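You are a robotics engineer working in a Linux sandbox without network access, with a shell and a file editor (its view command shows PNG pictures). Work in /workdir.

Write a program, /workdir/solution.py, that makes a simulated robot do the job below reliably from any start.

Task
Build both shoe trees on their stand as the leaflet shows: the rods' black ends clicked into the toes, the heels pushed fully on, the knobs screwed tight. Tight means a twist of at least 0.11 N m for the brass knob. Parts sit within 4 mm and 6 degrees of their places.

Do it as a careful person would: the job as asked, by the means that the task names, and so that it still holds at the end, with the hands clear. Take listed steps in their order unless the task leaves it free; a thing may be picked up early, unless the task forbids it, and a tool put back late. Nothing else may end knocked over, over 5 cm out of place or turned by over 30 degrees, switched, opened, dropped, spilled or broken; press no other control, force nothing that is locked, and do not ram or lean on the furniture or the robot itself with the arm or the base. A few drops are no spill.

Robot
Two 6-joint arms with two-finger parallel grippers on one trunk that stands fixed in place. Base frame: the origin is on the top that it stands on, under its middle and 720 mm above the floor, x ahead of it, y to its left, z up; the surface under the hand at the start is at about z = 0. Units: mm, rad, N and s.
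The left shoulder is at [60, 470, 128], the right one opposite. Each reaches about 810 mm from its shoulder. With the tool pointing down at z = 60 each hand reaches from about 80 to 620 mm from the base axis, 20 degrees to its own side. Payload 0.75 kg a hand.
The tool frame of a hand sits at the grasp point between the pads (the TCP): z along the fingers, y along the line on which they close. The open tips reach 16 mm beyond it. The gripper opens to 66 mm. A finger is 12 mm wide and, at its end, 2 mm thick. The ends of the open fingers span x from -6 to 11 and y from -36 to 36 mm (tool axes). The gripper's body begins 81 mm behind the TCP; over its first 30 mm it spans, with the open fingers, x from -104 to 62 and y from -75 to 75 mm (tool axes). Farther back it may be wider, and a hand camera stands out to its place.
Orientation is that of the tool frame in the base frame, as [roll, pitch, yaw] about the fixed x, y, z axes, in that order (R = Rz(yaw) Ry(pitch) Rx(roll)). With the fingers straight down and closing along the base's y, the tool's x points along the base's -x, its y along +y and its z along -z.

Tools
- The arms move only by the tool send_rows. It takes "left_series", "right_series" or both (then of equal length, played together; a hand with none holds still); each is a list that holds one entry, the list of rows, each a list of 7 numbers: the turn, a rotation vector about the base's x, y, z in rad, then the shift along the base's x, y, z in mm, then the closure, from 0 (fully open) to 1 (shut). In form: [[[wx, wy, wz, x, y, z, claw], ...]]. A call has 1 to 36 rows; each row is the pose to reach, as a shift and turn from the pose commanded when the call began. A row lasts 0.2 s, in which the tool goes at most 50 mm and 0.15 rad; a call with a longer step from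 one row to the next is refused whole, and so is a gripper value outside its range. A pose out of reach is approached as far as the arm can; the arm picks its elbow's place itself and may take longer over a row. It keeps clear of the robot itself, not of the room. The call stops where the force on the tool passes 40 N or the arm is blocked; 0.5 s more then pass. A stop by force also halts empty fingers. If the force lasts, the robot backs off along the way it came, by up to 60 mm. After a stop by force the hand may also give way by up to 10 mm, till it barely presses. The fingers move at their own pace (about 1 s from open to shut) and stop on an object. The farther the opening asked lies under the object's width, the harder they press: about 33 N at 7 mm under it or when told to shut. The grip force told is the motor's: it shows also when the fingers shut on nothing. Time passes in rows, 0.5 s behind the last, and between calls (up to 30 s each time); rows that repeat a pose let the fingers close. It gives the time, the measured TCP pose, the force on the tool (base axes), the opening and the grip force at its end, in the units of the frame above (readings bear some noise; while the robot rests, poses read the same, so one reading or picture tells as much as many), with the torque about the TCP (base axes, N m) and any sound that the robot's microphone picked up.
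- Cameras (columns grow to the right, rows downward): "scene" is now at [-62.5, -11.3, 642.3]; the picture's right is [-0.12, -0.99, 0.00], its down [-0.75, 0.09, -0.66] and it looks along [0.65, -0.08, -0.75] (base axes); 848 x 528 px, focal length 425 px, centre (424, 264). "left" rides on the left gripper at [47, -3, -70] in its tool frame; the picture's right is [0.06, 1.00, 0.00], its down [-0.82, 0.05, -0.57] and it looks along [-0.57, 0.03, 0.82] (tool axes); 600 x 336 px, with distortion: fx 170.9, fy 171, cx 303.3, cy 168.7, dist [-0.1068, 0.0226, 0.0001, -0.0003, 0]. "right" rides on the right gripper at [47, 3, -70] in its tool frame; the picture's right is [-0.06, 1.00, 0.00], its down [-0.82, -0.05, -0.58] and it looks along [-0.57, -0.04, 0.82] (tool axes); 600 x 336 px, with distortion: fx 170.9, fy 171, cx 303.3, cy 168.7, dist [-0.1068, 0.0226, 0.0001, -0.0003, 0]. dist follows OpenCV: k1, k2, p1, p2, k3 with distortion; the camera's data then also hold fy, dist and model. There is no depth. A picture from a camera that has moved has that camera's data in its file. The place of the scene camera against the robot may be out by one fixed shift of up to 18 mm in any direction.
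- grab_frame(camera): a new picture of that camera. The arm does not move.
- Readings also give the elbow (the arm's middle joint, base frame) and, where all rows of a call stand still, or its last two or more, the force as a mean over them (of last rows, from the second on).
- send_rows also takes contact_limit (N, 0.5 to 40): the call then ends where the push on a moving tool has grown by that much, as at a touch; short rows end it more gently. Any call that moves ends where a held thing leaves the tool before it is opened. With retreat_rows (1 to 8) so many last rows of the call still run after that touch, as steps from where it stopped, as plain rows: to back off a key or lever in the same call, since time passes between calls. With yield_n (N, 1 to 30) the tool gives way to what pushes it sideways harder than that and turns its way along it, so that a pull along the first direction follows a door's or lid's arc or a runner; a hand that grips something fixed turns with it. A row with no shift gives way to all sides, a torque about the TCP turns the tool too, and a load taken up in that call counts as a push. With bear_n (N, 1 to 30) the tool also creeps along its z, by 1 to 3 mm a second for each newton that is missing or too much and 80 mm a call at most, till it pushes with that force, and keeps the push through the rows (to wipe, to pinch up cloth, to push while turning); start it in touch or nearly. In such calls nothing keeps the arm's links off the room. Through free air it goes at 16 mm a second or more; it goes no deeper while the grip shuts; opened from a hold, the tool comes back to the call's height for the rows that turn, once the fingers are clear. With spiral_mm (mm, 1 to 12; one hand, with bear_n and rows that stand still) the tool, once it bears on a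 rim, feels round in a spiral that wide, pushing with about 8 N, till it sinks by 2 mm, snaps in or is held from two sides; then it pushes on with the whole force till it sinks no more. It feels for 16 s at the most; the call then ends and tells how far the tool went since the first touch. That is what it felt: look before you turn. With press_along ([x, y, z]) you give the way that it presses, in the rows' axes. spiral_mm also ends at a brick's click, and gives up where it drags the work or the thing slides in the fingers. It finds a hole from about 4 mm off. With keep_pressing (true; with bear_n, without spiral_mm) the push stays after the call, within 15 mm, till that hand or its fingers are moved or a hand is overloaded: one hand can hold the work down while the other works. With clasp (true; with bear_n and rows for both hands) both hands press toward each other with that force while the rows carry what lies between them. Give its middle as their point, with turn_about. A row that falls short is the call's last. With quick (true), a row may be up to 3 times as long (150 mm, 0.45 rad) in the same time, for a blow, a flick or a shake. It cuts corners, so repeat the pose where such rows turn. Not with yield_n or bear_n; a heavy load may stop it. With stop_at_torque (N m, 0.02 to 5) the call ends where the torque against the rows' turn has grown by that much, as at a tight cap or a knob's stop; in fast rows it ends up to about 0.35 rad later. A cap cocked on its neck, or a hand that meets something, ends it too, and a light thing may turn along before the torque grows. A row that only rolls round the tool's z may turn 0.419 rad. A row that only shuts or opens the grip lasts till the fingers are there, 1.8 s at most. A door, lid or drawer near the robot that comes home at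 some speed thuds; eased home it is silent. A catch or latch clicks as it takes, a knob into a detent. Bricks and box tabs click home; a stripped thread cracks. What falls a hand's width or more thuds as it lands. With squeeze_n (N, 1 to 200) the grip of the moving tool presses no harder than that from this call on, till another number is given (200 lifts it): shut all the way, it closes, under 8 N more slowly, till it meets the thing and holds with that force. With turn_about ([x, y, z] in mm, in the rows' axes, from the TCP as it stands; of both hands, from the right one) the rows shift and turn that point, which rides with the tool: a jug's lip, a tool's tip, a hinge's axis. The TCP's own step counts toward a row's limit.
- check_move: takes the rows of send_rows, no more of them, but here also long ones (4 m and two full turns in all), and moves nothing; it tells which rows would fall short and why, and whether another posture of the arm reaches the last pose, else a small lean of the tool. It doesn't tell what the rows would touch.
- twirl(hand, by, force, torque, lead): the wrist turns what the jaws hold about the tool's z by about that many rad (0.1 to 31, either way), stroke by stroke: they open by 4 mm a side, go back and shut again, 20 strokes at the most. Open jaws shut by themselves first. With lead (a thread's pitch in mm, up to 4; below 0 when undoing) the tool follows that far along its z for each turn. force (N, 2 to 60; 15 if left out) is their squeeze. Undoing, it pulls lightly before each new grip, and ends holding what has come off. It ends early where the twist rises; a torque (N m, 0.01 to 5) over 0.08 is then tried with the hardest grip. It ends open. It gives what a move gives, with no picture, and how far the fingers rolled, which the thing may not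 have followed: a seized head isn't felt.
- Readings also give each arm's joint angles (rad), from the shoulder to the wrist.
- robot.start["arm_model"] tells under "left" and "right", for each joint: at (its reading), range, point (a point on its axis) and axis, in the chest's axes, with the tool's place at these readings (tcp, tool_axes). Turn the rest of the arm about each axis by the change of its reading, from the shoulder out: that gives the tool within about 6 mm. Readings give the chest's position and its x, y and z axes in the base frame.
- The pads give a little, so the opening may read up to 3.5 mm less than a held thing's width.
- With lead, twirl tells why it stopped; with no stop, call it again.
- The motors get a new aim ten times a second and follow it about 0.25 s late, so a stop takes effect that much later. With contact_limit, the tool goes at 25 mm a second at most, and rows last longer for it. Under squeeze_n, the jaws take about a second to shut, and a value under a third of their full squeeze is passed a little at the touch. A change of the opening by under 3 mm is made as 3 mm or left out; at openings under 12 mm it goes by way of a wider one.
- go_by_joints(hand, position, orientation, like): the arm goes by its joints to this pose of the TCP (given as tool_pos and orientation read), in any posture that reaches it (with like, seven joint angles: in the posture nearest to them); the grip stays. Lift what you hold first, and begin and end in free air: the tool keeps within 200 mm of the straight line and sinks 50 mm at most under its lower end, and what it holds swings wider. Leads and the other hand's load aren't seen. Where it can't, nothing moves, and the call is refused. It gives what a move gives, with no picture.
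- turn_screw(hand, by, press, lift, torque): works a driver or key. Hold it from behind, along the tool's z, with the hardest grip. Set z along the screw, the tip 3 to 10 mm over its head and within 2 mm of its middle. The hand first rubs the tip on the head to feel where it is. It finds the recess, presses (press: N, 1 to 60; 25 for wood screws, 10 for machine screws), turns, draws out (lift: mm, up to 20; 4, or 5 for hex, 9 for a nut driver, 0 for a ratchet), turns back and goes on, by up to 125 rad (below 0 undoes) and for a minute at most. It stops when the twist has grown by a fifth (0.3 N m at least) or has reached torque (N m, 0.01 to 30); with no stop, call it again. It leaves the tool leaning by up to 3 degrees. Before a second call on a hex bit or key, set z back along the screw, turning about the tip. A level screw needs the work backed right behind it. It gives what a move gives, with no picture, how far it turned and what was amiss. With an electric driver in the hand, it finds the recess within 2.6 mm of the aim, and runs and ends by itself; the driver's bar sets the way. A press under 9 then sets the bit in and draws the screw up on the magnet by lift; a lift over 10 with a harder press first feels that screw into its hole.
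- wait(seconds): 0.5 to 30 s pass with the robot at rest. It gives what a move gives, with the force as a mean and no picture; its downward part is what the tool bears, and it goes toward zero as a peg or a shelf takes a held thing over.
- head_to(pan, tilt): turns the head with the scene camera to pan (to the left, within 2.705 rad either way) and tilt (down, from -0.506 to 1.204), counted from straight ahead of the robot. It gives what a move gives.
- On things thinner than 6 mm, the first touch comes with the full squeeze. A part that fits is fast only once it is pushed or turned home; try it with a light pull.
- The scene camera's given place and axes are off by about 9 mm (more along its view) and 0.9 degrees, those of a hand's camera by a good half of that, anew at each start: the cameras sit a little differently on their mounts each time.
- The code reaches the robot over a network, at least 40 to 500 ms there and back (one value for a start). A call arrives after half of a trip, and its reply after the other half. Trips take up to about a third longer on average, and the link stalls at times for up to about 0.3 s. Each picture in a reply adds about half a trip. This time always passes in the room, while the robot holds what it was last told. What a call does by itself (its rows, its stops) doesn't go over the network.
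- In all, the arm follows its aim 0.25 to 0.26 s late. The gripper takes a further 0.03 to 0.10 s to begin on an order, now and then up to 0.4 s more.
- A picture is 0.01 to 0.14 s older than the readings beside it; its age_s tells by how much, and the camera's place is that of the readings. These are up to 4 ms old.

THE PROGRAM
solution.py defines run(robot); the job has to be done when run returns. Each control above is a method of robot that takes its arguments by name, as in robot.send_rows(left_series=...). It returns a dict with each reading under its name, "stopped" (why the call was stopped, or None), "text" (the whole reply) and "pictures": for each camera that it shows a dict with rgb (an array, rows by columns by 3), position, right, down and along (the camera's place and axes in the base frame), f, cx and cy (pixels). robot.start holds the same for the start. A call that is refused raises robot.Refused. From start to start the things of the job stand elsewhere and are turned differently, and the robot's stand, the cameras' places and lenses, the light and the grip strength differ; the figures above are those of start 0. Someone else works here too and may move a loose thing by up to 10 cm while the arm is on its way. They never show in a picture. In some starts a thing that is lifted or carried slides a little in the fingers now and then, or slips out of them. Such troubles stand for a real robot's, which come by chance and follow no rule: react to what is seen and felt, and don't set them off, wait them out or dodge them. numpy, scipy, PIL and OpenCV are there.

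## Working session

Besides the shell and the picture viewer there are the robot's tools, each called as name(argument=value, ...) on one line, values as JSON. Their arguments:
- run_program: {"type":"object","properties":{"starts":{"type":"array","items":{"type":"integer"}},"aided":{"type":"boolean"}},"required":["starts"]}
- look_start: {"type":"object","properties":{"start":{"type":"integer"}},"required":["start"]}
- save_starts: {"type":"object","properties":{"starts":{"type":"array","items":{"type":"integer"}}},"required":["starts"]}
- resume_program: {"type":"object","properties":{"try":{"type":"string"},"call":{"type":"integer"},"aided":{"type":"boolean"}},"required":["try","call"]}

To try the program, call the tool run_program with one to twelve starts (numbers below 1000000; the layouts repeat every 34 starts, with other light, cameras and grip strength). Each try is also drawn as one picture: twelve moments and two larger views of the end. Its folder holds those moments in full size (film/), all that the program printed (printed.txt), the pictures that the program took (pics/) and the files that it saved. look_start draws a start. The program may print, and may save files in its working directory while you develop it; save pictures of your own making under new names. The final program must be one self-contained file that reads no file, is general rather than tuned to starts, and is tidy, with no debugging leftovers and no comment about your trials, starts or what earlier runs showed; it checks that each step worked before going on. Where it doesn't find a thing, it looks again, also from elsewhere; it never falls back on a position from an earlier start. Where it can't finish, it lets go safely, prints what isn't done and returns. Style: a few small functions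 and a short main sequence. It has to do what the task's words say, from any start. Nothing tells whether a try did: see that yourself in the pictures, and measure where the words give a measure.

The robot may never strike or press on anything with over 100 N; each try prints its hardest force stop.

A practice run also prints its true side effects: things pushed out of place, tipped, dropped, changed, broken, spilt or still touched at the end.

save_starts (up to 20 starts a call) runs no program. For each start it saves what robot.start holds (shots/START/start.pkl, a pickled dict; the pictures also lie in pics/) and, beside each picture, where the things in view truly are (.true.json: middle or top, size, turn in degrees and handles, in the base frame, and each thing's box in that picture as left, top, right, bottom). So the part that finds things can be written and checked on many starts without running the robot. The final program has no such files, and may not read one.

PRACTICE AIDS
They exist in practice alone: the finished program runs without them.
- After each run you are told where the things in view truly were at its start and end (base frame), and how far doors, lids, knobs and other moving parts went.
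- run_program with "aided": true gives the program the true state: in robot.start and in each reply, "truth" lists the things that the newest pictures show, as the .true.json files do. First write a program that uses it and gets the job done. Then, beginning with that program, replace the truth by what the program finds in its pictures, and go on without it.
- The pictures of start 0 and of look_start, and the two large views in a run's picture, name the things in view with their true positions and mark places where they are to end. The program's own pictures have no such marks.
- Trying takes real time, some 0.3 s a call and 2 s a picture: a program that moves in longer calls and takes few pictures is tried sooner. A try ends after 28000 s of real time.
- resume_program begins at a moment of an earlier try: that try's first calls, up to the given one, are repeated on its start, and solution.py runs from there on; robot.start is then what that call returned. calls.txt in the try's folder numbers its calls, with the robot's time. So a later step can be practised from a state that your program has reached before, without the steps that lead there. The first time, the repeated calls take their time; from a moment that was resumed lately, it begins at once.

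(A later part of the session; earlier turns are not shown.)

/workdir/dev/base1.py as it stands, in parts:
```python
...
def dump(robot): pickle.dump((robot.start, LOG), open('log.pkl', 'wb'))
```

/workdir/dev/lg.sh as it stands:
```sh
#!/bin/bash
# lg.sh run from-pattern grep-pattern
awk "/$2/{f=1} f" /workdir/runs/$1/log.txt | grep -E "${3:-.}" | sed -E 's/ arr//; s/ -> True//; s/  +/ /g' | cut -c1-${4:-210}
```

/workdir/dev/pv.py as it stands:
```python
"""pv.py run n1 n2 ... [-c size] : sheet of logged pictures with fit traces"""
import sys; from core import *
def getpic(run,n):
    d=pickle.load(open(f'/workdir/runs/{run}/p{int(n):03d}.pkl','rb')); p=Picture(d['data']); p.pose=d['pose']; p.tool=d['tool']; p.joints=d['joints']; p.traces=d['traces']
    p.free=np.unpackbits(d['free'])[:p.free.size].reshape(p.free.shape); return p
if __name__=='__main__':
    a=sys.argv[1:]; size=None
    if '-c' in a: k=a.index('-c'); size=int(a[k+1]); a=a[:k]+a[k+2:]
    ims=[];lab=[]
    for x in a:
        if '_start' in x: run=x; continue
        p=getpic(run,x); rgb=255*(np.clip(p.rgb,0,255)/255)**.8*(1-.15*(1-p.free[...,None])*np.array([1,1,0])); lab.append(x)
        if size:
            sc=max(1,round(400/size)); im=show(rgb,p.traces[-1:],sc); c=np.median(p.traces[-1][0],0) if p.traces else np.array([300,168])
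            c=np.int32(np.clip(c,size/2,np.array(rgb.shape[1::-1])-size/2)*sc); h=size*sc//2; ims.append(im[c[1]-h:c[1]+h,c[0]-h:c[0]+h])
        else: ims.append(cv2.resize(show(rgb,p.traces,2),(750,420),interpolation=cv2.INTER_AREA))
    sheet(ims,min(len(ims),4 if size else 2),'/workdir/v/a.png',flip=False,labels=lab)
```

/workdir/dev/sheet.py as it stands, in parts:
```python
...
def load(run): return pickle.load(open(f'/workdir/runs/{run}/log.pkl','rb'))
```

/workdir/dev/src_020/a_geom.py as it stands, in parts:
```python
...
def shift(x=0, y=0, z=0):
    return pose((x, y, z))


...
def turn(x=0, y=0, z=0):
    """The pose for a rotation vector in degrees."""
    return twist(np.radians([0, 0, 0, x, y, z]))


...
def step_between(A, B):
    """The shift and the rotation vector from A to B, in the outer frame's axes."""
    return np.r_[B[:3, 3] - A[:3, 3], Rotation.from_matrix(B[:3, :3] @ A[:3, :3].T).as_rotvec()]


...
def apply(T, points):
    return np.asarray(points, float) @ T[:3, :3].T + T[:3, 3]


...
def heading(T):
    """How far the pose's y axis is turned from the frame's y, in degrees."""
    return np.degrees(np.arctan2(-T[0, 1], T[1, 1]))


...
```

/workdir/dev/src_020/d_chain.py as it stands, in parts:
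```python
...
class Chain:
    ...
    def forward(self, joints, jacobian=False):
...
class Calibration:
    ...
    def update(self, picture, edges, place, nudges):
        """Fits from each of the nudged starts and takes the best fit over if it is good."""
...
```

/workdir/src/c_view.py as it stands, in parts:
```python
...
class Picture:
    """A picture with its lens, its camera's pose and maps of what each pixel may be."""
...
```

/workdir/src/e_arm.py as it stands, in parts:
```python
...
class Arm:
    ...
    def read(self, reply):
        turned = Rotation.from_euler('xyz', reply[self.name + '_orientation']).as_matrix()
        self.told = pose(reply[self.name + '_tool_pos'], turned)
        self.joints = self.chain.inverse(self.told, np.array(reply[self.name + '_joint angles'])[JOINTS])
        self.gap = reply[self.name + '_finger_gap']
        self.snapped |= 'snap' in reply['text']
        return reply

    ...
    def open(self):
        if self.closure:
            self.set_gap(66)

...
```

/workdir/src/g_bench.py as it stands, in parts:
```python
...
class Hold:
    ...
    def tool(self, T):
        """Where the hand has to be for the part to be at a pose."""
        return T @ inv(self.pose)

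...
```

View /workdir/runs/024_start62/film.png

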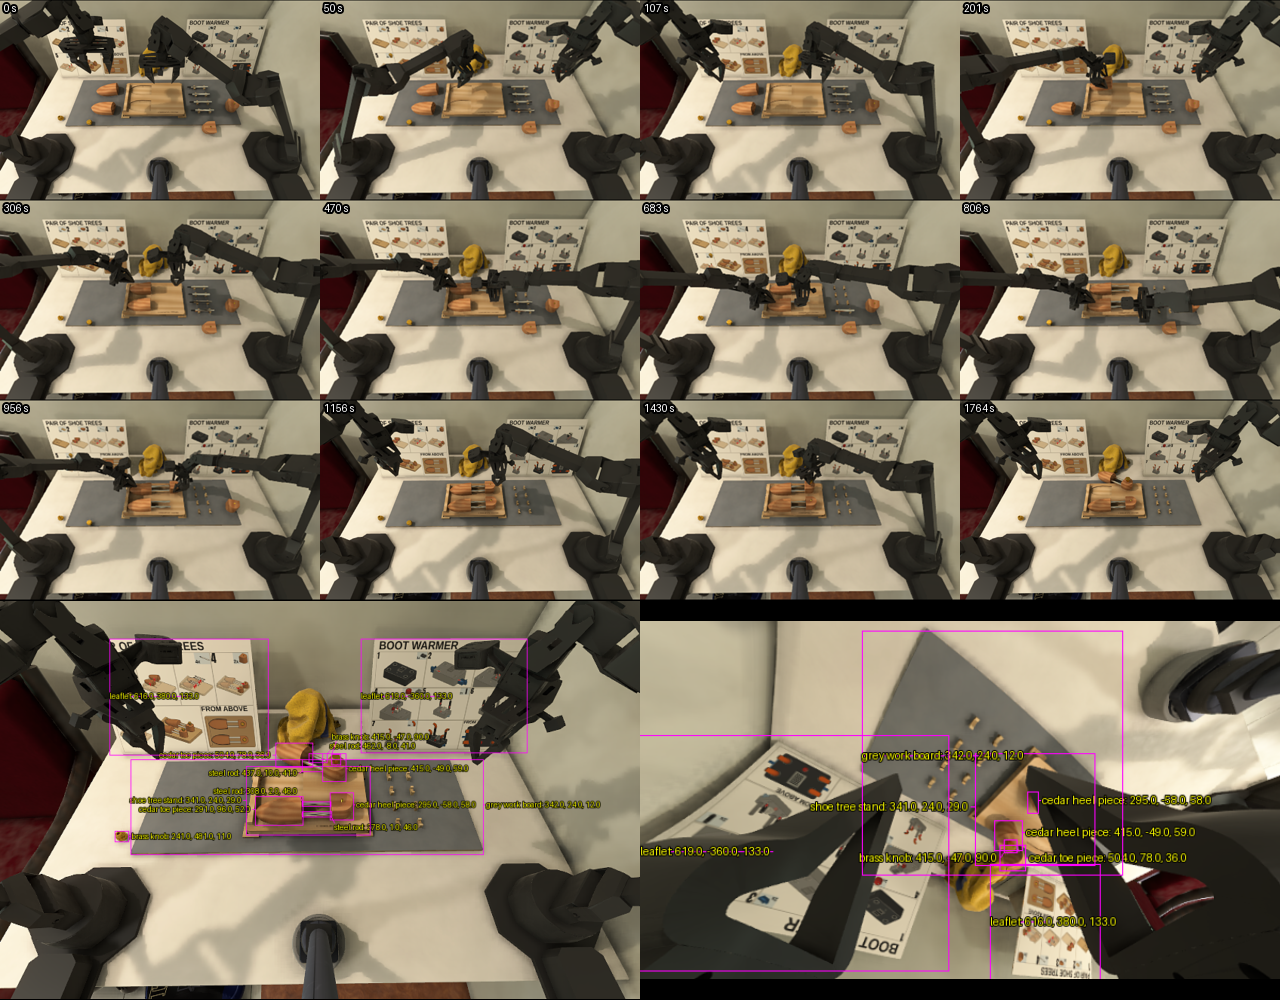

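```bash
cd /workdir; for s in 62 66 40 38 41 42 43 44 46 52 53 57; do echo == $s; dev/lg.sh 024_start$s "CHECKPOINT 6" "KNOB \[|STROKE|TRUTH knob.*9[0-9]\.\] mine" 150 | sed -E 's/yaw .*//; s/\| h[^>]*>//' | awk '/STROKE/{n++; if(n%3!=1) next} {print}' | cut -c1-110 | head -14; done
```

```text
== 62
604 1342s KNOB [0 0] <0.2 1.0 51.2  [4.20 4.90 9.40] 21.60
605 1342s TRUTH knob true [ 56. -80. 95.] mine-true [-2.2 -0.4 -0.4] 
620 1383s KNOB [0 0] <1.0 0.0 51.6  [16.90 19.60 6.10] 21.60
621 1383s TRUTH knob true [ 57. -82. 95.] mine-true [-2. 0.6 -0. ] 
636 1425s KNOB [2 0] <1.8 -0.1 51.5  [17.30 20.10 5.60] 21.60
637 1425s TRUTH knob true [ 59. -82. 95.] mine-true [-2.6 1.1 -0.1] 
652 1466s KNOB [-2 0] <-2.3 0.3 50.0  [13.40 17.00 8.20] 21.60
653 1466s TRUTH knob true [ 55. -81. 94.] mine-true [-2.6 0.4 -0.7] 
685 1544s STROKE 319.65 [ 0.7 -0.6 2.8] [8.20 9.80 0.90] [-0.6, 0.23, 0.07] 19.60
721 1652s STROKE 1279.64 [0.4 1.2 3. ] [9.50 11.20 4.30] [-0.3, 0.19, 0.07] 20.00
== 66
647 1560s KNOB [0 0] <-0.6 0.1 51.2  [2.20 2.60 13.50] 21.50
648 1560s TRUTH knob true [ 54. -80. 95.] mine-true [-2.3 -1.8 -0.5] 
663 1604s KNOB [0 0] <-0.4 0.4 51.4  [6.40 6.80 14.80] 21.50
664 1604s TRUTH knob true [ 55. -80. 95.] mine-true [-3. -1. -0.4] 
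679 1649s KNOB [2 0] <3.0 0.9 51.1  [10.00 9.40 16.20] 21.50
680 1649s TRUTH knob true [ 56. -78. 95.] mine-true [-1.9 -1.7 -0.7] 
695 1693s KNOB [-2 0] <-1.7 -0.2 50.1  [7.10 5.20 14.70] 21.50
696 1693s TRUTH knob true [ 53. -81. 94.] mine-true [-2.3 -0.2 -0.7] 
732 1781s STROKE 319.32 [-0.8 -2.3 -1. ] [1.90 2.20 -0.30] [-0.28, 0.1, 0.07] 20.30
761 1882s STROKE 1279.24 [ 0.5 -1.8 -0.4] [-3.30 -4.50 0.30] [-0.26, 0.1, 0.1] 21.80
794 1984s STROKE 4.68 [ 1.1 -1. -1.1] [4.40 5.70 2.00] [-0.25, 0.27, 0.0] 21.50
905 2247s KNOB [0 0] <1.2 0.2 51.3  [4.70 8.30 13.30] 21.80
906 2247s TRUTH knob true [-43. -78. 95.] mine-true [-1.8 -2. -0. ] 
921 2292s KNOB [0 0] <1.5 0.1 50.7  [4.50 7.90 13.60] 21.50
== 40
572 1226s KNOB [0 0] <-0.1 0.1 50.5  [9.20 8.70 16.00] 21.40
573 1226s TRUTH knob true [ 54. -84. 93.] mine-true [-1.3 1.6 0.8] 
603 1298s STROKE 319.21 [ 0.4 -1.4 0.1] [0.90 1.80 0.30] [-0.08, -0.01, 0.07] 20.40
630 1395s STROKE 1279.46 [0.9 0.5 0.6] [-0.70 -1.30 -0.80] [0.06, -0.05, 0.01] 21.60
666 1493s STROKE 5.46 [-0.8 -0.4 0.6] [4.30 4.20 2.70] [-0.19, 0.34, -0.09] 21.40
769 1702s KNOB [0 0] <1.6 2.2 53.1  [2.70 6.00 17.50] 21.40
770 1702s TRUTH knob true [-42. -80. 95.] mine-true [-1.4 0.2 1.6] 
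785 1742s KNOB [0 0] <1.1 1.0 52.8  [5.60 7.30 19.40] 21.40
786 1742s TRUTH knob true [-43. -80. 95.] mine-true [-0.9 0. 1.2] 
857 1924s STROKE 959.29 [-1. -1.2 -0.2] [0.50 0.60 0.20] [-0.26, 0.06, 0.07] 21.60
889 2034s STROKE 1919.62 [-0.4 -0.6 0.3] [-2.90 -3.30 0.30] [0.35, -0.26, 0.05] 21.70
== 38
765 1706s KNOB [0 0] <0.3 0.8 49.8  [10.30 8.90 14.50] 21.60
766 1706s TRUTH knob true [ 53. -83. 93.] mine-true [2.4 2.8 0.2] 
803 1790s STROKE 319.77 [-0.8 -2.3 0.1] [-1.70 -2.20 0.70] [-0.34, 0.15, 0.04] 21.60
830 1893s STROKE 1279.66 [0.8 0. 1.3] [-0.20 0.40 -0.90] [0.01, -0.06, 0.06] 22.10
876 2007s STROKE 11.52 [ 1.1 -1.1 0.2] [3.10 3.90 1.40] [-0.18, 0.25, -0.04] 21.60
1149 2640s KNOB [0 0] <0.4 1.0 50.1  [1.60 4.80 12.50] 22.10
1150 2640s TRUTH knob true [-49. -82. 93.] mine-true [2.2 1. 0.5] 
1208 2793s STROKE 959.62 [-0.6 -0.9 0.2] [-1.10 -1.50 0.70] [-0.15, -0.08, 0.08] 21.80
1237 2900s STROKE 1863.43 [-1.6 -1. -0.1] [-0.30 -0.60 -0.40] [0.01, -0.05, -0.03] 21.60
== 41
653 1467s KNOB [0 0] <0.5 1.4 51.2  [9.70 9.90 15.10] 21.80
654 1467s TRUTH knob true [ 54. -78. 95.] mine-true [-1.1 -1.6 -0.5] 
669 1509s KNOB [0 0] <0.1 -0.7 49.4  [1.30 1.70 8.60] 21.80
670 1509s TRUTH knob true [ 54. -81. 93.] mine-true [-1.4 -1.6 -0.3] 
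728 1625s STROKE 319.58 [ 0.8 -0.8 0.6] [4.70 2.80 1.70] [-0.3, 0.38, 0.12] 20.20
760 1728s STROKE 1279.78 [0.4 0.4 1.2] [2.60 1.90 0.00] [-0.14, 0.22, 0.09] 21.40
807 1838s STROKE 5.93 [ 0.6 -0.2 0.8] [-7.90 -8.70 -0.10] [0.25, -0.16, -0.08] 21.80
918 2087s KNOB [0 0] <0.7 0.4 50.8  [3.20 7.30 15.00] 21.80
919 2087s TRUTH knob true [-46. -78. 95.] mine-true [-2. -2.3 -0.6] 
934 2129s KNOB [0 0] <-1.9 0.7 50.8  [0.00 -0.80 12.20] 21.80
935 2129s TRUTH knob true [-49. -78. 95.] mine-true [-1.7 -2.1 -0.7] 
950 2172s KNOB [2 0] <2.4 0.7 51.4  [0.10 1.60 5.80] 21.80
951 2172s TRUTH knob true [-45. -78. 96.] mine-true [-1.8 -1.6 -1.1] 
966 2214s KNOB [-2 0] <-1.9 1.0 50.7  [0.80 2.60 12.40] 21.80
== 42
656 1449s KNOB [0 0] <-1.1 0.7 49.3  [7.50 7.40 14.60] 21.80
657 1449s TRUTH knob true [ 52. -84. 93.] mine-true [-1.5 0.4 -0.3] 
686 1527s STROKE 319.52 [-1.4 -1.2 -1.7] [-5.70 -5.00 0.50] [0.02, -0.1, 0.08] 19.80
719 1634s STROKE 1279.45 [0.1 0.1 1. ] [3.90 4.50 1.40] [-0.29, 0.19, 0.07] 21.40
750 1731s STROKE 16.05 [ 0.8 -0.3 1.5] [-7.60 -8.90 0.20] [0.39, -0.34, -0.05] 21.40
883 2018s KNOB [0 0] <0.6 1.7 49.3  [-0.90 1.00 7.30] 21.40
884 2018s TRUTH knob true [-46. -82. 93.] mine-true [-0.2 0.2 -0.3] 
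939 2171s STROKE 960.20 [-2.2 0.2 0.8] [-2.00 -1.80 0.00] [0.09, 0.11, 0.05] 21.40
968 2276s STROKE 1851.65 [-0.9 0.2 -0.4] [0.20 -0.80 -0.20] [0.14, -0.04, 0.0] 21.60
== 43
563 1260s KNOB [0 0] <2.4 1.1 51.4  [10.50 11.50 13.20] 21.80
564 1260s TRUTH knob true [ 56. -82. 95.] mine-true [-0.1 0.8 -0.2] 
579 1302s KNOB [0 0] <0.8 -0.1 51.8  [9.70 9.80 15.00] 21.60
580 1302s TRUTH knob true [ 56. -82. 95.] mine-true [-1.3 0.7 0.2] 
595 1344s KNOB [2 0] <2.4 -0.1 51.5  [3.60 2.10 12.60] 21.60
596 1344s TRUTH knob true [ 57. -82. 95.] mine-true [-0.8 1. -0.2] 
611 1386s KNOB [-2 0] <-1.9 -0.6 49.8  [-3.80 -3.60 7.50] 21.80
612 1386s TRUTH knob true [ 53. -81. 94.] mine-true [-1.4 0.5 -0.9] 
641 1459s STROKE 319.70 [-0.1 -1.4 -0.9] [2.50 1.40 0.20] [-0.12, 0.28, 0.06] 20.20
668 1554s STROKE 1279.60 [-0.6 -0.8 -0.4] [0.70 1.80 -0.10] [-0.16, -0.01, 0.08] 22.00
711 1663s STROKE 8.37 [-0.6 -0.6 0.9] [-2.10 -2.10 -0.30] [-0.11, 0.13, -0.04] 21.80
817 1882s KNOB [0 0] <0.3 0.7 51.5  [3.10 5.60 14.70] 21.80
818 1882s TRUTH knob true [-45. -82. 95.] mine-true [-0.9 -0.2 -0.1] 
833 1924s KNOB [0 0] <1.2 1.1 50.7  [4.30 8.70 13.80] 21.80
== 44
586 1294s KNOB [0 0] <0.4 -0.2 50.2  [4.80 6.20 12.50] 21.80
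587 1294s TRUTH knob true [ 49. -84. 93.] mine-true [ 1.4 -0.6 0.7] 
647 1413s STROKE 319.15 [ 0. -1.4 0.1] [5.30 4.80 0.90] [-0.44, 0.24, 0.08] 20.20
682 1524s STROKE 1279.68 [0.7 0.9 1.4] [-0.80 -1.70 -0.40] [-0.06, 0.17, 0.04] 21.20
714 1626s STROKE 5.91 [ 0.1 -0.9 0.2] [-2.70 -2.70 0.50] [0.21, -0.06, -0.07] 22.10
818 1848s KNOB [0 0] <1.3 0.3 49.7  [3.30 4.30 11.20] 21.60
819 1848s TRUTH knob true [-49. -82. 93.] mine-true [ 0.1 -0.5 0.4] 
874 1998s STROKE 959.39 [0.8 0.6 0.3] [1.50 3.10 -0.40] [-0.05, 0.05, 0.04] 21.60
912 2104s STROKE 1857.43 [-1.6 -1.1 0.7] [-0.40 -1.80 0.30] [0.04, 0.04, -0.06] 21.80
== 46
589 1246s KNOB [0 0] <1.3 -0.2 51.1  [12.00 13.40 15.40] 21.70
590 1246s TRUTH knob true [ 58. -84. 95.] mine-true [-1.2 1. -0.4] 
605 1286s KNOB [0 0] <1.1 -0.1 50.5  [10.70 11.00 12.50] 21.70
606 1286s TRUTH knob true [ 58. -84. 95.] mine-true [-1.5 1. -1. ] 
621 1325s KNOB [2 0] <1.4 0.5 50.1  [3.90 5.30 9.60] 21.70
622 1325s TRUTH knob true [ 59. -82. 95.] mine-true [-2.2 0.4 -1.4] 
637 1365s KNOB [-2 0] <-0.2 -0.7 50.3  [6.00 4.20 10.40] 21.70
638 1365s TRUTH knob true [ 57. -84. 95.] mine-true [-2.1 0.6 -1.4] 
674 1440s STROKE 319.52 [ 0.7 -0.8 0.3] [4.20 5.00 -0.20] [-0.14, 0.11, 0.06] 20.50
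716 1549s STROKE 1279.59 [1.2 0. 3. ] [4.90 7.40 1.60] [-0.38, 0.25, 0.03] 22.00
747 1638s STROKE 1987.91 [ 1.2 -1.8 0.3] [0.10 0.10 0.60] [0.08, 0.05, -0.06] 21.70
864 1858s KNOB [0 0] <2.4 1.0 51.1  [5.40 8.80 15.00] 21.70
865 1858s TRUTH knob true [-43. -82. 95.] mine-true [-1.3 0. -0.4] 
910 1973s STROKE 639.70 [ 0.4 -0.7 0.1] [-1.20 -1.40 0.10] [0.1, 0.02, 0.05] 20.50
== 52
599 1342s KNOB [0 0] <-0.1 0.5 48.3  [4.50 6.50 8.30] 21.80
600 1342s TRUTH knob true [ 49. -83. 94.] mine-true [ 0.5 0.6 -2.2] 
631 1420s STROKE 319.44 [-0.4 -0.2 0.4] [8.10 7.70 2.60] [-0.35, 0.16, 0.08] 20.10
672 1531s STROKE 1279.46 [-0.6 0.1 1.7] [-3.70 -5.20 0.60] [0.05, 0.05, 0.07] 21.40
707 1630s STROKE 5.76 [ 0.6 -0.4 -1.7] [-3.50 -3.60 -0.30] [0.08, 0.06, -0.04] 21.40
817 1872s KNOB [0 0] <0.6 0.9 49.4  [6.70 9.50 14.40] 21.40
818 1872s TRUTH knob true [-50. -82. 93.] mine-true [ 0.1 -0. 0.3] 
901 2070s STROKE 959.75 [ 0.1 -0.5 -0.3] [3.40 2.60 -0.10] [-0.09, 0.14, 0.06] 21.80
927 2174s STROKE 1873.69 [-3.1 0.7 -0. ] [-5.10 -8.30 0.10] [0.39, -0.2, -0.06] 20.50
== 53
657 1537s KNOB [0 0] <0.7 0.6 48.7  [3.30 3.90 10.90] 21.40
658 1537s TRUTH knob true [ 50. -84. 93.] mine-true [ 0.4 0.6 -1. ] 
692 1620s STROKE 319.27 [0.6 0.1 1.1] [1.80 1.70 0.70] [-0.09, 0.14, 0.04] 20.40
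722 1719s STROKE 1279.79 [-0.1 -0. 0.6] [-10.50 -13.00 -0.10] [0.36, -0.22, 0.04] 21.80
765 1830s STROKE 9.83 [0.9 0.3 3.8] [-6.00 -7.00 0.00] [0.34, -0.08, -0.03] 21.40
868 2064s KNOB [0 0] <-0.0 0.9 49.4  [-1.40 -3.40 5.20] 21.60
869 2064s TRUTH knob true [-49. -83. 93.] mine-true [-0.6 0.8 0. ] 
921 2215s STROKE 959.77 [ 0.4 -1.4 -0.8] [4.40 5.80 2.40] [-0.32, 0.08, 0.1] 21.40
955 2326s STROKE 1853.55 [-2.4 -0.5 0.1] [-3.30 -5.70 -0.40] [0.49, -0.17, -0.05] 21.80
== 57
578 1248s KNOB [0 0] <0.4 0.4 50.2  [11.40 15.70 15.40] 21.60
579 1248s TRUTH knob true [ 52. -81. 93.] mine-true [-0.7 -1.6 0.6] 
610 1320s STROKE 319.77 [-0.3 -1. -1. ] [-8.70 -12.00 0.20] [0.31, -0.23, 0.06] 20.10
651 1433s STROKE 1279.74 [ 1.5 -0.2 5.3] [5.80 6.10 5.00] [-0.42, 0.39, 0.03] 21.90
686 1526s STROKE 7.94 [ 0.1 -1.1 0.2] [-3.70 -7.00 -1.10] [0.35, -0.04, -0.07] 21.60
799 1752s KNOB [0 0] <-0.5 0.8 51.8  [1.80 6.90 16.10] 21.60
800 1752s TRUTH knob true [-46. -79. 95.] mine-true [-1.5 -1.6 0.2] 
874 1930s STROKE 959.61 [-0.1 -0.7 2.1] [-3.60 -5.00 0.60] [0.08, -0.07, 0.06] 21.60
912 2035s STROKE 1919.74 [0.6 0.3 1.7] [0.20 0.20 0.40] [-0.16, 0.2, 0.04] 21.30
```

```bash
cd /workdir/dev; cat > k1.py <<'E'
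import re,glob
from pv import *
def tr(p,kind,near):
    things=p['truth']; things=things['things'] if isinstance(things,dict) else things
    st=[t for t in things if t['name']=='shoe tree stand'][0]; S=inv(shift(*st['centre'][:2])@turn(z=(st['yaw']+45)%90-45))
    c=[apply(S,t['centre']) for t in things if kind in t['name']]
    return min(c,key=lambda v:norm(v-near)) if c else np.full(3,np.nan)
def P(s):
    v=[float(x) for x in re.findall(r'-?\d+\.\d+',s)]
    return shift(*v[:3])@turn(x=-v[5],y=v[4])@turn(z=v[3])
rows=[]
for s in (62,66,40,38,41,42,43,44,46,52,53,57):
    run=f'024_start{s}'; L=open(f'/workdir/runs/{run}/log.txt').read().split('\n')
    for i,l in enumerate(L):
        if ' KNOB [' in l:
            j=max(k for k in range(i) if ' stud Fit' in L[k]); n=int(re.search(r'pic(\d+)',[x for x in L[j-2:j] if 'fit_part' in x][-1]).group(1))
            stud=P(L[j].split('<')[1]); kn=P(L[i+1].split('<')[-1])
            a=getpic(run,n); b=getpic(run,n+1); da=pickle.load(open(f'/workdir/runs/{run}/p{n:03d}.pkl','rb')); db=pickle.load(open(f'/workdir/runs/{run}/p{n+1:03d}.pkl','rb'))
            held=inv(b.tool)@kn
            w=a.tool@held
            try: tk=tr(da,'knob',w[:3,3]); th=tr(da,'heel',stud[:3,3]); tk2=tr(db,'knob',w[:3,3])
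            except Exception as e: print('x',e); continue
            ek=apply(w,(0,0,11))-tk; eh=apply(stud,(0,0,26))-th; ek2=apply(kn,(0,0,11))-tk2
            caught='2' if any('MISHAP' in x for x in L[i:i+3]) else ''
            pull=[x for x in L[i:i+14] if ' PULL' in x]; c=[int(x) for x in re.findall(r' n(\d+)',pull[0])] if pull else [0,0]
            rows.append(dict(run=run,n=n,held=held,ek=ek,eh=eh,ek2=ek2,stud=stud,tk=tk,th=th,caught=c[1]>c[0]))
            print(s,n,'held',held[:3,3],'ek',ek,'ek2',ek2,'eh',eh,'true off',(tk2-th)[:2],'C' if c[1]>c[0] else '')
pickle.dump(rows,open('k1.pkl','wb'))
E
python k1.py | sed 's/  */ /g'
```

```text
62 112 held [-2.01 -0.33 17.7 ] ek [-2.7 -0.36 0.04] ek2 [-2.22 -0.44 -0.4 ] eh [0.75 0.65 0.5 ] true off [3. 2.] 
62 116 held [-2.13 -0.4 17.81] ek [-2.65 0.8 -0.3 ] ek2 [-2.08 0.58 -0. ] eh [1.05 0.55 0.4 ] true off [4. 0.] 
62 120 held [-1.87 -0.4 17.92] ek [-1.77 1.54 -0.22] ek2 [-2.62 1.08 -0.1 ] eh [0.71 1.19 0.4 ] true off [5. 0.] 
62 124 held [-1.92 -0.02 17.73] ek [-1.72 0.6 -0.31] ek2 [-2.58 0.44 -0.7 ] eh [0.81 1.09 0.3 ] true off [1. 1.] C
66 117 held [-1.54 1.64 20.5 ] ek [-2.41 -1.2 -1.08] ek2 [-2.28 -1.82 -0.5 ] eh [0.45 0.1 0.3 ] true off [2. 2.] 
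66 121 held [-1.88 1.35 20.35] ek [-2.61 -1.58 -0.44] ek2 [-3.08 -1.1 -0.4 ] eh [0.51 0.5 0.3 ] true off [3. 2.] 
66 125 held [-1.55 1.43 20.55] ek [-2.7 -1.63 -0.82] ek2 [-1.88 -1.7 -0.7 ] eh [-0.74 1.3 0.2 ] true off [4. 4.] 
66 129 held [-1.44 1.1 20.43] ek [-3.02 -0.45 -0.5 ] ek2 [-2.3 -0.2 -0.7] eh [0.46 0.85 0.2 ] true off [1. 1.] C
66 154 held [-1.79 1.19 18.31] ek [-2.13 -1.35 -0.35] ek2 [-1.8 -2. -0. ] eh [0.05 1.8 0.7 ] true off [3. 4.] 
66 158 held [-1.61 1.36 18.67] ek [-1.79 -0.47 -0.82] ek2 [-1.46 -0.76 -0.7 ] eh [0.11 2.09 0.6 ] true off [3. 3.] 
66 162 held [-1.74 1.21 18.42] ek [-1.8 -0.8 -0.21] ek2 [-2.28 -0.52 -0.5 ] eh [-0.98 1.64 0.5 ] true off [5. 3.] 
66 166 held [-1.85 1.2 18.42] ek [-2.27 -0.21 -1.02] ek2 [-1.96 -0.74 -1.2 ] eh [0.47 2.64 0.4 ] true off [1. 3.] C
40 109 held [ 1.58 -1.39 19.78] ek [-1.08 1.47 0.88] ek2 [-1.24 1.64 0.8 ] eh [-0.2 0.45 0.4 ] true off [ 1. -1.] C
40 134 held [ 0.84 -1.79 18.76] ek [-0.6 -0.05 2.28] ek2 [-1.36 0.27 1.6 ] eh [1.15 0.25 0.5 ] true off [4. 2.] 
40 138 held [ 0.47 -1.78 18.68] ek [-1.66 0.56 1.59] ek2 [-0.9 0.05 1.2 ] eh [1.21 0.15 0.4 ] true off [3. 1.] C
38 132 held [ 1.67 0.22 18.86] ek [ 2.99 1.95 -0.03] ek2 [2.4 2.74 0.2 ] eh [0.89 1.9 0.4 ] true off [-1. 0.] C
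38 179 held [ 0.64 0.31 19.13] ek [1.88 1.17 0.7 ] ek2 [2.26 0.98 0.5 ] eh [2.7 1. 0.4] true off [1. 1.] C
41 119 held [-0.48 2.04 18.91] ek [-0.92 -1.33 -0.34] ek2 [-1.1 -1.58 -0.5 ] eh [-0.55 0.9 0.3 ] true off [1. 4.] 
41 123 held [-0.53 2.13 18.98] ek [-0.82 -1.36 -0.78] ek2 [-1.34 -1.52 -0.3 ] eh [-0.49 0.05 0.3 ] true off [1. 1.] C
41 153 held [ 0.02 2.01 19.26] ek [-1.82 -2.33 -0.66] ek2 [-2.06 -2.3 -0.6 ] eh [-1.79 1.35 0.6 ] true off [1. 4.] 
41 157 held [-0.01 1.92 19.32] ek [-1.71 -1.85 -0.75] ek2 [-1.74 -2.06 -0.7 ] eh [-1.74 1.14 0.6 ] true off [-2. 4.] 
41 161 held [ 0.01 1.88 19.19] ek [-1.5 -1.61 -0.71] ek2 [-1.74 -1.62 -1.1 ] eh [-1.08 0.53 0.5 ] true off [3. 3.] 
41 165 held [ 0. 1.54 19.63] ek [-2.13 -0.57 -1.65] ek2 [-2.08 -0.5 -1. ] eh [-1.03 1.32 0.4 ] true off [-1. 3.] 
41 169 held [ 0.21 2.12 19.56] ek [-1.02 -1.48 -0.72] ek2 [-1.26 -0.6 -0.9 ] eh [-1.27 1.01 0.3 ] true off [0. 4.] 
41 173 held [-0.04 1.97 19.4 ] ek [-1.26 -0.47 -0.89] ek2 [-1.38 -0.96 -0.7 ] eh [-1.52 1.56 0.2 ] true off [-1. 0.] C
42 122 held [ 3.27 -1.58 19.62] ek [-1.46 0.08 -0.17] ek2 [-1.5 0.44 -0.3 ] eh [-0.35 -1.2 0.4 ] true off [ 0. -1.] C
42 152 held [ 2.05 -1.55 21.27] ek [ 0.59 0.18 -0.97] ek2 [-0.22 0.22 -0.3 ] eh [ 0.3 -1.61 0.4 ] true off [1. 0.] C
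43 109 held [-0.77 -1.11 18.67] ek [-0.36 0.55 -0.01] ek2 [-0.1 0.78 -0.2 ] eh [ 2.75 -0.3 0.4 ] true off [5. 0.] 
43 113 held [-0.85 -1.47 18.72] ek [-1.13 1.28 0.18] ek2 [-1.28 0.7 0.2 ] eh [ 2.05 -0.15 0.4 ] true off [ 4. -1.] 
43 117 held [-1. -1.43 18.99] ek [-0.9 0.23 0.31] ek2 [-0.84 1.04 -0.2 ] eh [1.95 0.05 0.3 ] true off [ 5. -1.] 
43 121 held [-1.08 -1.55 18.73] ek [-1.1 0.6 -0.87] ek2 [-1.4 0.56 -0.9 ] eh [1.61 1.09 0.2 ] true off [1. 0.] C
43 146 held [-1.42 -1.17 19.13] ek [-1.36 0.02 -0.23] ek2 [-0.88 -0.28 -0.1 ] eh [1.8 0.15 0.5 ] true off [3. 1.] 
43 150 held [-1.15 -1.4 19.17] ek [-1.48 0.56 -1.02] ek2 [-1.86 -0.06 -1. ] eh [ 1.9 -0.15 0.3 ] true off [5. 1.] 
43 154 held [-1.11 -1.26 19.18] ek [-1.6 -0.22 -1.28] ek2 [-0.66 0.62 -1.4 ] eh [1.2 0.95 0.2 ] true off [4. 1.] 
43 158 held [-0.94 -1.32 19.34] ek [-0.79 0.16 -1.7 ] ek2 [-0.84 0. -1.7 ] eh [0.85 1.05 0.1 ] true off [1. 1.] C
44 113 held [ 2.32 0.34 17.23] ek [ 0.91 -0.24 -0.01] ek2 [ 1.4 -0.62 0.7 ] eh [ 0.05 -1.4 0.4 ] true off [-1. -1.] C
44 143 held [ 2.24 0.38 19.27] ek [-0.05 0.07 -0.56] ek2 [ 0.12 -0.46 0.4 ] eh [-1.05 0.3 0.7 ] true off [0. 1.] C
46 110 held [-0.42 -2.25 20.05] ek [-1.55 0.79 -0.86] ek2 [-1.14 1. -0.4 ] eh [ 1.6 -0.8 0.5] true off [ 4. -2.] 
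46 114 held [-0.48 -2.3 19.99] ek [-1.84 1.05 -1.08] ek2 [-1.46 1.02 -1. ] eh [ 1.55 -0.85 0.5 ] true off [ 4. -2.] 
46 118 held [-0.76 -2.21 19.9 ] ek [-2.32 0.43 -1.27] ek2 [-2.16 0.38 -1.4 ] eh [ 1.51 -0.25 0.4 ] true off [5. 0.] 
46 122 held [-0.72 -2.11 19.94] ek [-1.35 -0.26 -1.59] ek2 [-2.08 0.67 -1.4 ] eh [ 2.31 -0.61 0.4 ] true off [ 4. -2.] C
46 147 held [ 0.55 -2.5 20.25] ek [-2.08 0.53 0.16] ek2 [-1.32 0.06 -0.4 ] eh [ 1.3 -1.05 0.6 ] true off [5. 0.] C
52 111 held [ 2.5 -0.72 21.62] ek [-0.29 0.7 -1.83] ek2 [ 0.46 0.62 -2.2 ] eh [-0.4 0.1 0.5] true off [-1. 0.] C
52 136 held [ 3.1 -0.78 18.78] ek [-0.41 -0.26 0.19] ek2 [0.06 0. 0.3 ] eh [-1.5 -0.8 0.9] true off [-1. 0.] C
53 119 held [ 2.62 -0.73 21.21] ek [ 0.54 0.17 -1.76] ek2 [ 0.4 0.64 -1. ] eh [-0.25 -1. 0.4 ] true off [ 0. -1.] C
53 144 held [ 2.13 -0.74 16.92] ek [-0.07 0.23 -0.19] ek2 [-0.62 0.76 -0. ] eh [-0.55 -0.1 0.6 ] true off [0. 0.] C
57 109 held [ 0.74 1.53 20.68] ek [-1. -1.35 0.22] ek2 [-0.7 -1.64 0.6 ] eh [-0.09 -1. 0.4 ] true off [1. 1.] C
57 134 held [ 1.41 1.39 19.74] ek [-1.8 -1.27 -0.17] ek2 [-1.42 -1.62 0.2 ] eh [-1. 0.6 0.4] true off [0. 3.] C
```

```bash
cd /workdir/dev; cat > k2.py <<'E'
from pv import *
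import sys
run=sys.argv[1]; S=pickle.load(open(f'/workdir/runs/{run}/sends.pkl','rb')); cp=pickle.load(open(f'/workdir/runs/{run}/cp_6.pkl','rb'))
ch=object.__new__(Chain); vars(ch).update(cp['right']['chain']); M=cp['right']['calibration']['mount_as_told']
calls=open(f'/workdir/runs/{run}/calls.txt').read().split('\n')
print(calls[:3])
g=[i for i,c in enumerate(calls) if 'grab_frame' in c]
off=int(calls[0].split()[0].rstrip('.:')) if calls[0].split()[0].rstrip('.:').isdigit() else None
by={s['call']:s for s in S}
for n,i in enumerate(g):
    try: d=pickle.load(open(f'/workdir/runs/{run}/p{n:03d}.pkl','rb'))
    except: break
    if d['cam']!='right': continue
    c=int(calls[i].split()[0].rstrip('.:')); s=by.get(c-1)
    if s is None or s['arm']!='right': continue
    T=ch.forward(s['q']); cam=Picture(d['data']).pose; m=inv(T)@cam
    if n%int(sys.argv[2])==0 or 108<n<128: print(n,c,'h%.0f'%heading(T),'q5 %.2f'%s['q'][5],step_between(M,m)*[1,1,1,57.3,57.3,57.3],'world',(cam[:3,3]-(T@M)[:3,3]))
E
python k2.py 024_start62 4
```

```text
['1 0.2 s grab_frame', '2 3.0 s wait', '3 3.2 s grab_frame']
16 38 h18 q5 0.74 [ 0.28 -0.26  0.17  0.03 -0.02  0.12] world [-0.15 -0.24 -0.31]
20 46 h137 q5 -1.56 [ 1.71 -0.52 -0.2  -0.02 -0.01  0.04] world [ 1.61 -0.79 -0.09]
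44 140 h5 q5 0.47 [-0.04 -0.38  0.21 -0.05 -0.02  0.06] world [ 0.08 -0.37 -0.22]
48 156 h91 q5 -0.48 [ 1.02 -1.02  0.65  0.05 -0.01  0.01] world [ 1.33 -0.78 -0.37]
52 190 h2 q5 0.59 [ 0.37 -0.51 -0.11  0.03 -0.01  0.06] world [-0.35 -0.52  0.08]
56 207 h92 q5 -0.42 [ 0.62 -1.22  0.84 -0.03  0.02  0.05] world [ 1.54 -0.31 -0.35]
64 273 h93 q5 -0.21 [ 1.06 -1.08  0.66 -0.02 -0.03  0.03] world [ 1.41 -0.76 -0.37]
72 325 h94 q5 -0.14 [ 1.21 -0.59  0.47  0.07 -0.05  0.07] world [ 0.93 -0.97 -0.47]
76 355 h91 q5 -0.59 [ 1.19 -1.18  0.21  0.06 -0.01  0.02] world [ 1.21 -1.04 -0.54]
80 395 h93 q5 -0.15 [ 1.4  -0.7   0.42  0.   -0.08  0.07] world [ 0.84 -1.35 -0.31]
84 415 h92 q5 -0.73 [ 1.01 -0.75  0.24  0.    0.   -0.  ] world [ 0.8  -0.96 -0.3 ]
88 452 h92 q5 -0.68 [ 1.11 -1.14  0.41 -0.11  0.16  0.04] world [ 1.18 -1.05 -0.44]
92 477 h-14 q5 0.64 [ 0.29 -0.11  0.05  0.06  0.04 -0.02] world [-0.31 -0.04 -0.06]
96 494 h92 q5 -0.56 [ 1.43 -0.89 -0.04  0.06 -0.06  0.05] world [ 0.94 -1.39 -0.02]
100 518 h92 q5 -0.53 [ 1.15 -0.99  0.13  0.04  0.    0.06] world [ 1.03 -1.1  -0.17]
108 578 h79 q5 -0.02 [ 0.92 -1.04  0.55 -0.03  0.    0.04] world [ 0.93 -0.73 -0.92]
109 583 h124 q5 -1.50 [ 1.53 -0.73 -0.12  0.06 -0.06  0.06] world [ 1.42 -0.72 -0.6 ]
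110 590 h2 q5 1.33 [ 0.15 -0.35  0.48 -0.01  0.02  0.01] world [-0.14 -0.33 -0.5 ]
111 592 h2 q5 1.31 [ 0.29 -0.32  0.31  0.02 -0.02  0.02] world [-0.28 -0.32 -0.32]
112 601 h-146 q5 -2.85 [ 1.61  0.41 -0.19  0.04  0.02  0.08] world [1.56 0.55 0.22]
113 605 h-146 q5 -2.84 [ 1.48  0.58  0.13  0.06  0.05 -0.01] world [ 1.55  0.35 -0.08]
114 608 h-105 q5 2.73 [ 1.21  0.9   0.28 -0.   -0.04  0.32] world [ 1.2   0.94 -0.21]
115 611 h-105 q5 2.72 [ 0.83  0.71 -0.11  0.03  0.01  0.07] world [0.9  0.6  0.17]
116 617 h-146 q5 -2.84 [ 1.5   0.55 -0.11 -0.05  0.03  0.12] world [1.56 0.37 0.13]
117 621 h-146 q5 -2.84 [ 1.66  0.67  0.01  0.05 -0.01  0.09] world [1.75 0.36 0.05]
118 624 h-106 q5 2.74 [1.05 0.7  0.04 0.   0.   0.12] world [0.97 0.81 0.03]
119 627 h-106 q5 2.74 [ 1.01  0.69 -0.02 -0.01 -0.02  0.02] world [0.95 0.77 0.09]
120 633 h-146 q5 -2.84 [ 1.55  0.34 -0.2  -0.02  0.05  0.05] world [1.48 0.56 0.23]
121 637 h-147 q5 -2.84 [ 1.52  0.6  -0.03  0.02 -0.07  0.07] world [1.6  0.33 0.08]
122 640 h-106 q5 2.74 [ 1.24  1.01  0.24  0.05 -0.06  0.12] world [ 1.31  0.92 -0.17]
123 643 h-106 q5 2.74 [0.73 0.71 0.05 0.05 0.05 0.04] world [ 0.89  0.51 -0.  ]
124 649 h-146 q5 -2.84 [ 1.67  0.56 -0.29  0.03  0.03  0.08] world [1.7  0.45 0.31]
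125 653 h-146 q5 -2.84 [ 1.58  0.24  0.15  0.02 -0.03  0.05] world [ 1.45  0.69 -0.09]
126 656 h-106 q5 2.74 [ 1.06  0.9  -0.04 -0.   -0.01  0.39] world [1.15 0.78 0.09]
127 659 h-106 q5 2.74 [ 1.13  0.85  0.27  0.07 -0.    0.11] world [ 1.13  0.86 -0.21]
128 669 h-88 q5 2.55 [1.02 0.59 0.15 0.04 0.   0.06] world [ 0.55  1.04 -0.1 ]
132 749 h92 q5 -0.65 [ 1.19 -0.7  -0.04  0.01 -0.01  0.09] world [ 0.75 -1.16  0.01]
136 761 h92 q5 -0.65 [ 0.33 -0.64 -0.07 -0.07  0.08 -0.  ] world [ 0.65 -0.31  0.06]
140 773 h92 q5 -0.65 [ 0.8  -0.88  0.23 -0.05 -0.04  0.02] world [ 0.92 -0.75 -0.26]
```

```bash
cd /workdir; python - <<'E'
import pickle
s,L=pickle.load(open('runs/006_start0/log.pkl','rb'))
print(L[3].keys()); print([k for k in L[3]['r']]); print([k for k in L[3]['pic']])
E
grep -n "grab_frame" dev/*.py | head; dev/lg.sh 024_start66 "CHECKPOINT 3" "STROKE|TREE|TRUED|TRUTH|SEAT|MISHAP|!|anchor|RoddedToe" 230 | sed -E 's/yaw .*//' | cut -c1-200
```

```text
dict_keys(['tag', 'cam', 'pic', 'r', 'q', 'qc'])
['stopped', 'text', 'time', 'left_tool_pos', 'left_orientation', 'left_force', 'left_torque', 'left_finger_gap', 'left_grip_force', 'left_joint angles', 'left_elbow', 'right_tool_pos', 'right_orientation', 'right_force', 'right_torque', 'right_finger_gap', 'right_grip_force', 'right_joint angles', 'right_elbow', "right joints allow a turn about the tool's z of", 'chest position', 'chest axes', 'head pan, tilt', 'pictures']
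['position', 'right', 'down', 'along', 'f', 'cx', 'cy', 'fy', 'dist', 'model', 'age_s', 'rgb']
dev/base0.py:29:    r = robot.grab_frame(camera=cam)
dev/base1.py:82:    r = robot.grab_frame(camera=cam); pic = r['pictures'][cam]
dev/hooks.py:50:            if n != 'grab_frame' and (r.get('stopped') or tail and tail != _ST.get('plain') or set(opts) - {'squeeze_n', 'seconds'}):
dev/hooks.py:57:    r = robot.grab_frame(camera=camera); d = r['pictures'][camera]; p = Picture(d); p.n = len(_ST['pics']); p.traces = []; p.cam = camera
dev/k2.py:7:g=[i for i,c in enumerate(calls) if 'grab_frame' in c]
dev/sol_020.py:773:    return Picture(robot.grab_frame(camera=camera)['pictures'][camera])
dev/sol_020.py:1699:            if n != 'grab_frame' and (r.get('stopped') or tail and tail != _ST.get('plain') or set(opts) - {'squeeze_n', 'seconds'}):
dev/sol_020.py:1706:    r = robot.grab_frame(camera=camera); d = r['pictures'][camera]; p = Picture(d); p.n = len(_ST['pics']); p.traces = []; p.cam = camera
dev/sol_024.py:787:    return Picture(robot.grab_frame(camera=camera)['pictures'][camera])
dev/sol_024.py:1742:            if n != 'grab_frame' and (r.get('stopped') or tail and tail != _ST.get('plain') or set(opts) - {'squeeze_n', 'seconds'}):
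970 2411s anchor <-0.1 1.0 -0.0 | h0.1 z(-0.0 0.1 +)> -> None
973 2424s fit_part pic171 RoddedToe <-50.0 15.0 26.6 | h-0.0 z(0.0 0.0 +)> -> Fit(0.85 n159 <-48.7 14.8 26.7 | h1.3 z(-0.0 -0.0 +)> [ 0.2 -0.2 0.1 0. -0. 1.3])
973 2424s TREE <-48.7 14.8 26.7 | h1.3 z(-0.0 -0.0 +)> <-46.2 -82.9 32.7 | h1.3 z(-0.0 0.0 +)> 3.79 1.28
973 2424s TRUTH heel true [-46. -82. 58.] mine-true [-0.2 -0.9 0.7] 
985 2446s TRUED <-48.2 -81.8 32.9 | h0.3 z(-0.6 0.2 +)> [-11.00 -21.00 3.10]
992 2459s anchor <0.6 -0.1 0.1 | h-0.1 z(-0.0 -0.0 +)> -> None
994 2462s fit_part pic176 RoddedToe <-50.0 15.0 26.6 | h-0.0 z(0.0 0.0 +)> -> Fit(0.88 n165 <-49.2 15.2 26.6 | h1.0 z(0.0 -0.0 +)> [-0. 0.2 0.1 0. 0. 1. ])
994 2462s TREE <-49.2 15.2 26.6 | h1.0 z(0.0 -0.0 +)> <-47.6 -82.0 32.6 | h1.0 z(-0.0 -0.0 +)> 2.36 0.73
994 2462s TRUTH heel true [-48. -81. 58.] mine-true [ 0.4 -1. 0.6] 
1006 2484s TRUED <-48.7 -80.8 32.9 | h0.2 z(-0.2 0.5 +)> [-10.70 -20.70 2.70]
1013 2496s anchor <0.2 1.0 0.0 | h-0.0 z(-0.0 -0.0 +)> -> None
1015 2499s fit_part pic181 RoddedToe <-50.0 15.0 26.6 | h-0.0 z(0.0 0.0 +)> -> Fit(0.88 n163 <-49.5 15.1 26.7 | h0.7 z(0.0 -0.0 +)> [-0.1 0.1 0.1 0. 0. 0.7])
1015 2499s TREE <-49.5 15.1 26.7 | h0.7 z(0.0 -0.0 +)> <-48.0 -82.0 32.5 | h0.1 z(-0.0 0.0 +)> 2.01 0.60
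1015 2499s TRUTH heel true [-48. -81. 58.] mine-true [ 0. -1. 0.5] 
1026 2538s STROKE 319.79 [-0. -1.3 -1.1] [2.90 3.10 0.60] [-0.05, 0.12, 0.02] 20.00
1034 2570s STROKE 639.70 [-0.6 -1.2 -0.7] [-1.70 -3.20 0.10] [0.1, 0.08, 0.02] 20.00
1047 2613s STROKE 959.45 [-1.1 -0.9 0. ] [-0.60 -0.60 -0.60] [-0.18, 0.1, 0.0] 20.30
1057 2652s STROKE 1279.06 [-1. 1.3 3.1] [-2.80 -1.90 -1.30] [0.06, -0.11, 0.08] 19.40
1068 2693s STROKE 1599.43 [0. 1.2 0.8] [-0.60 0.50 0.70] [0.12, -0.14, 0.12] 20.30
1076 2730s STROKE 1919.10 [0.4 0.3 2. ] [-0.90 -1.20 -0.60] [0.01, -0.01, 0.21] 18.80
1084 2750s STROKE 1926.75 [ 0.3 -0.8 -0.4] [-2.20 -4.10 -0.20] [0.35, -0.13, -0.12] 21.20
1096 2769s STROKE 4.40 [-0. -1. 0.] [-2.30 -5.30 0.50] [0.27, -0.09, -0.13] 21.50
1102 2782s anchor <1.3 3.8 0.0 | h-0.1 z(-0.0 0.0 +)> -> None
1104 2785s fit_part pic183 RoddedToe <-50.0 15.0 26.6 | h-0.0 z(0.0 0.0 +)> -> Fit(0.22 n44 <-45.9 14.7 26.6 | h1.8 z(0.0 -0.0 +)> [ 2.6 -0.3 -0. 0. 0. 1.8])
1104 2785s TREE <-45.9 14.7 26.6 | h1.8 z(0.0 -0.0 +)> <-55.1 -87.6 32.3 | h-12.9 z(-0.0 0.0 +)> 5.08 5.51
1104 2785s TRUTH heel true [-54. -87. 58.] mine-true [-1.1 -0.6 0.3] 
1117 2810s TRUED <-47.9 -81.6 31.7 | h-0.7 z(-0.0 0.1 +)> [-9.10 -18.00 1.10]
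1124 2823s anchor <-0.3 0.3 -0.0 | h0.0 z(-0.0 0.0 +)> -> None
1126 2826s fit_part pic188 RoddedToe <-50.0 15.0 26.6 | h-0.0 z(0.0 0.0 +)> -> Fit(0.68 n128 <-44.5 15.3 26.7 | h-0.5 z(-0.0 0.0 +)> [ 5.9 0.3 0.1 -0. -0. -0.5])
1126 2826s TREE <-44.5 15.3 26.7 | h-0.5 z(-0.0 0.0 +)> <-47.8 -82.8 32.8 | h-0.1 z(-0.0 -0.0 +)> 2.23 1.63
1126 2826s TRUTH heel true [-48. -82. 59.] mine-true [ 0.2 -0.8 -0.2] 
1138 2848s TRUED <-49.7 -81.0 32.5 | h-0.4 z(0.2 0.3 +)> [-8.90 -16.40 1.90]
1145 2860s anchor <0.1 -0.2 -0.0 | h-0.0 z(-0.0 0.0 +)> -> None
1147 2863s fit_part pic193 RoddedToe <-50.0 15.0 26.6 | h-0.0 z(0.0 0.0 +)> -> Fit(0.75 n141 <-46.2 15.9 26.7 | h-0.7 z(-0.0 0.0 +)> [ 4.3 0.9 0.1 -0. -0. -0.7])
1147 2863s TREE <-46.2 15.9 26.7 | h-0.7 z(-0.0 0.0 +)> <-49.2 -82.2 32.8 | h-0.5 z(-0.0 -0.0 +)> 0.79 1.65
1147 2863s TRUTH heel true [-49. -82. 59.] mine-true [-0.2 -0.2 -0.2] 
1150 2867s anchor <-0.3 0.0 0.0 | h0.0 z(-0.0 0.0 +)> -> None
1152 2870s fit_part pic195 RoddedToe <-50.0 15.0 26.6 | h-0.0 z(0.0 0.0 +)> -> Fit(0.77 n141 <-46.3 15.6 26.7 | h-0.6 z(-0.0 0.0 +)> [ 4.1 0.6 0.1 -0. -0. -0.6])
1152 2870s SEAT Fit(0.86 n43 <-49.5 -82.6 75.6 | h-0.1 z(-0.1 -0.0 +)> [-0.4 -0.3 -3.2 -0. -0. 0. ]) -1.23
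1152 2870s TRUTH knob true [-50. -82. 89.] mine-true [ 0.5 -0.6 -2.4] 
1155 2873s anchor <0.4 0.2 0.1 | h-0.0 z(-0.0 -0.0 +)> -> None
1157 2876s fit_part pic197 RoddedToe <50.0 15.0 26.6 | h-0.0 z(0.0 0.0 +)> -> Fit(0.78 n144 <50.7 14.4 26.6 | h0.8 z(-0.0 -0.1 +)> [ 0. -0.6 0.1 0.1 -0. 0.8])
1157 2876s TREE <50.7 14.4 26.6 | h0.8 z(-0.0 -0.1 +)> <50.9 -82.3 32.0 | h-0.2 z(0.0 0.1 +)> 0.93 0.24
1157 2876s TRUTH heel true [ 51. -82. 58.] mine-true [-0.1 -0.3 -0. ] 
1160 2879s anchor <-0.1 -0.2 -0.0 | h0.0 z(-0.0 0.0 +)> -> None
1162 2882s fit_part pic199 RoddedToe <-50.0 15.0 26.6 | h-0.0 z(0.0 0.0 +)> -> Fit(0.76 n142 <-46.4 16.2 26.7 | h-0.6 z(-0.0 0.0 +)> [ 4.1 1.2 0.1 -0. -0. -0.6])
1162 2882s TREE <-46.4 16.2 26.7 | h-0.6 z(-0.0 0.0 +)> <-49.3 -82.0 33.0 | h-0.5 z(-0.1 -0.1 +)> 0.68 1.75
1162 2882s TRUTH heel true [-49. -82. 59.] mine-true [-0.4 -0.1 0. ] 
```

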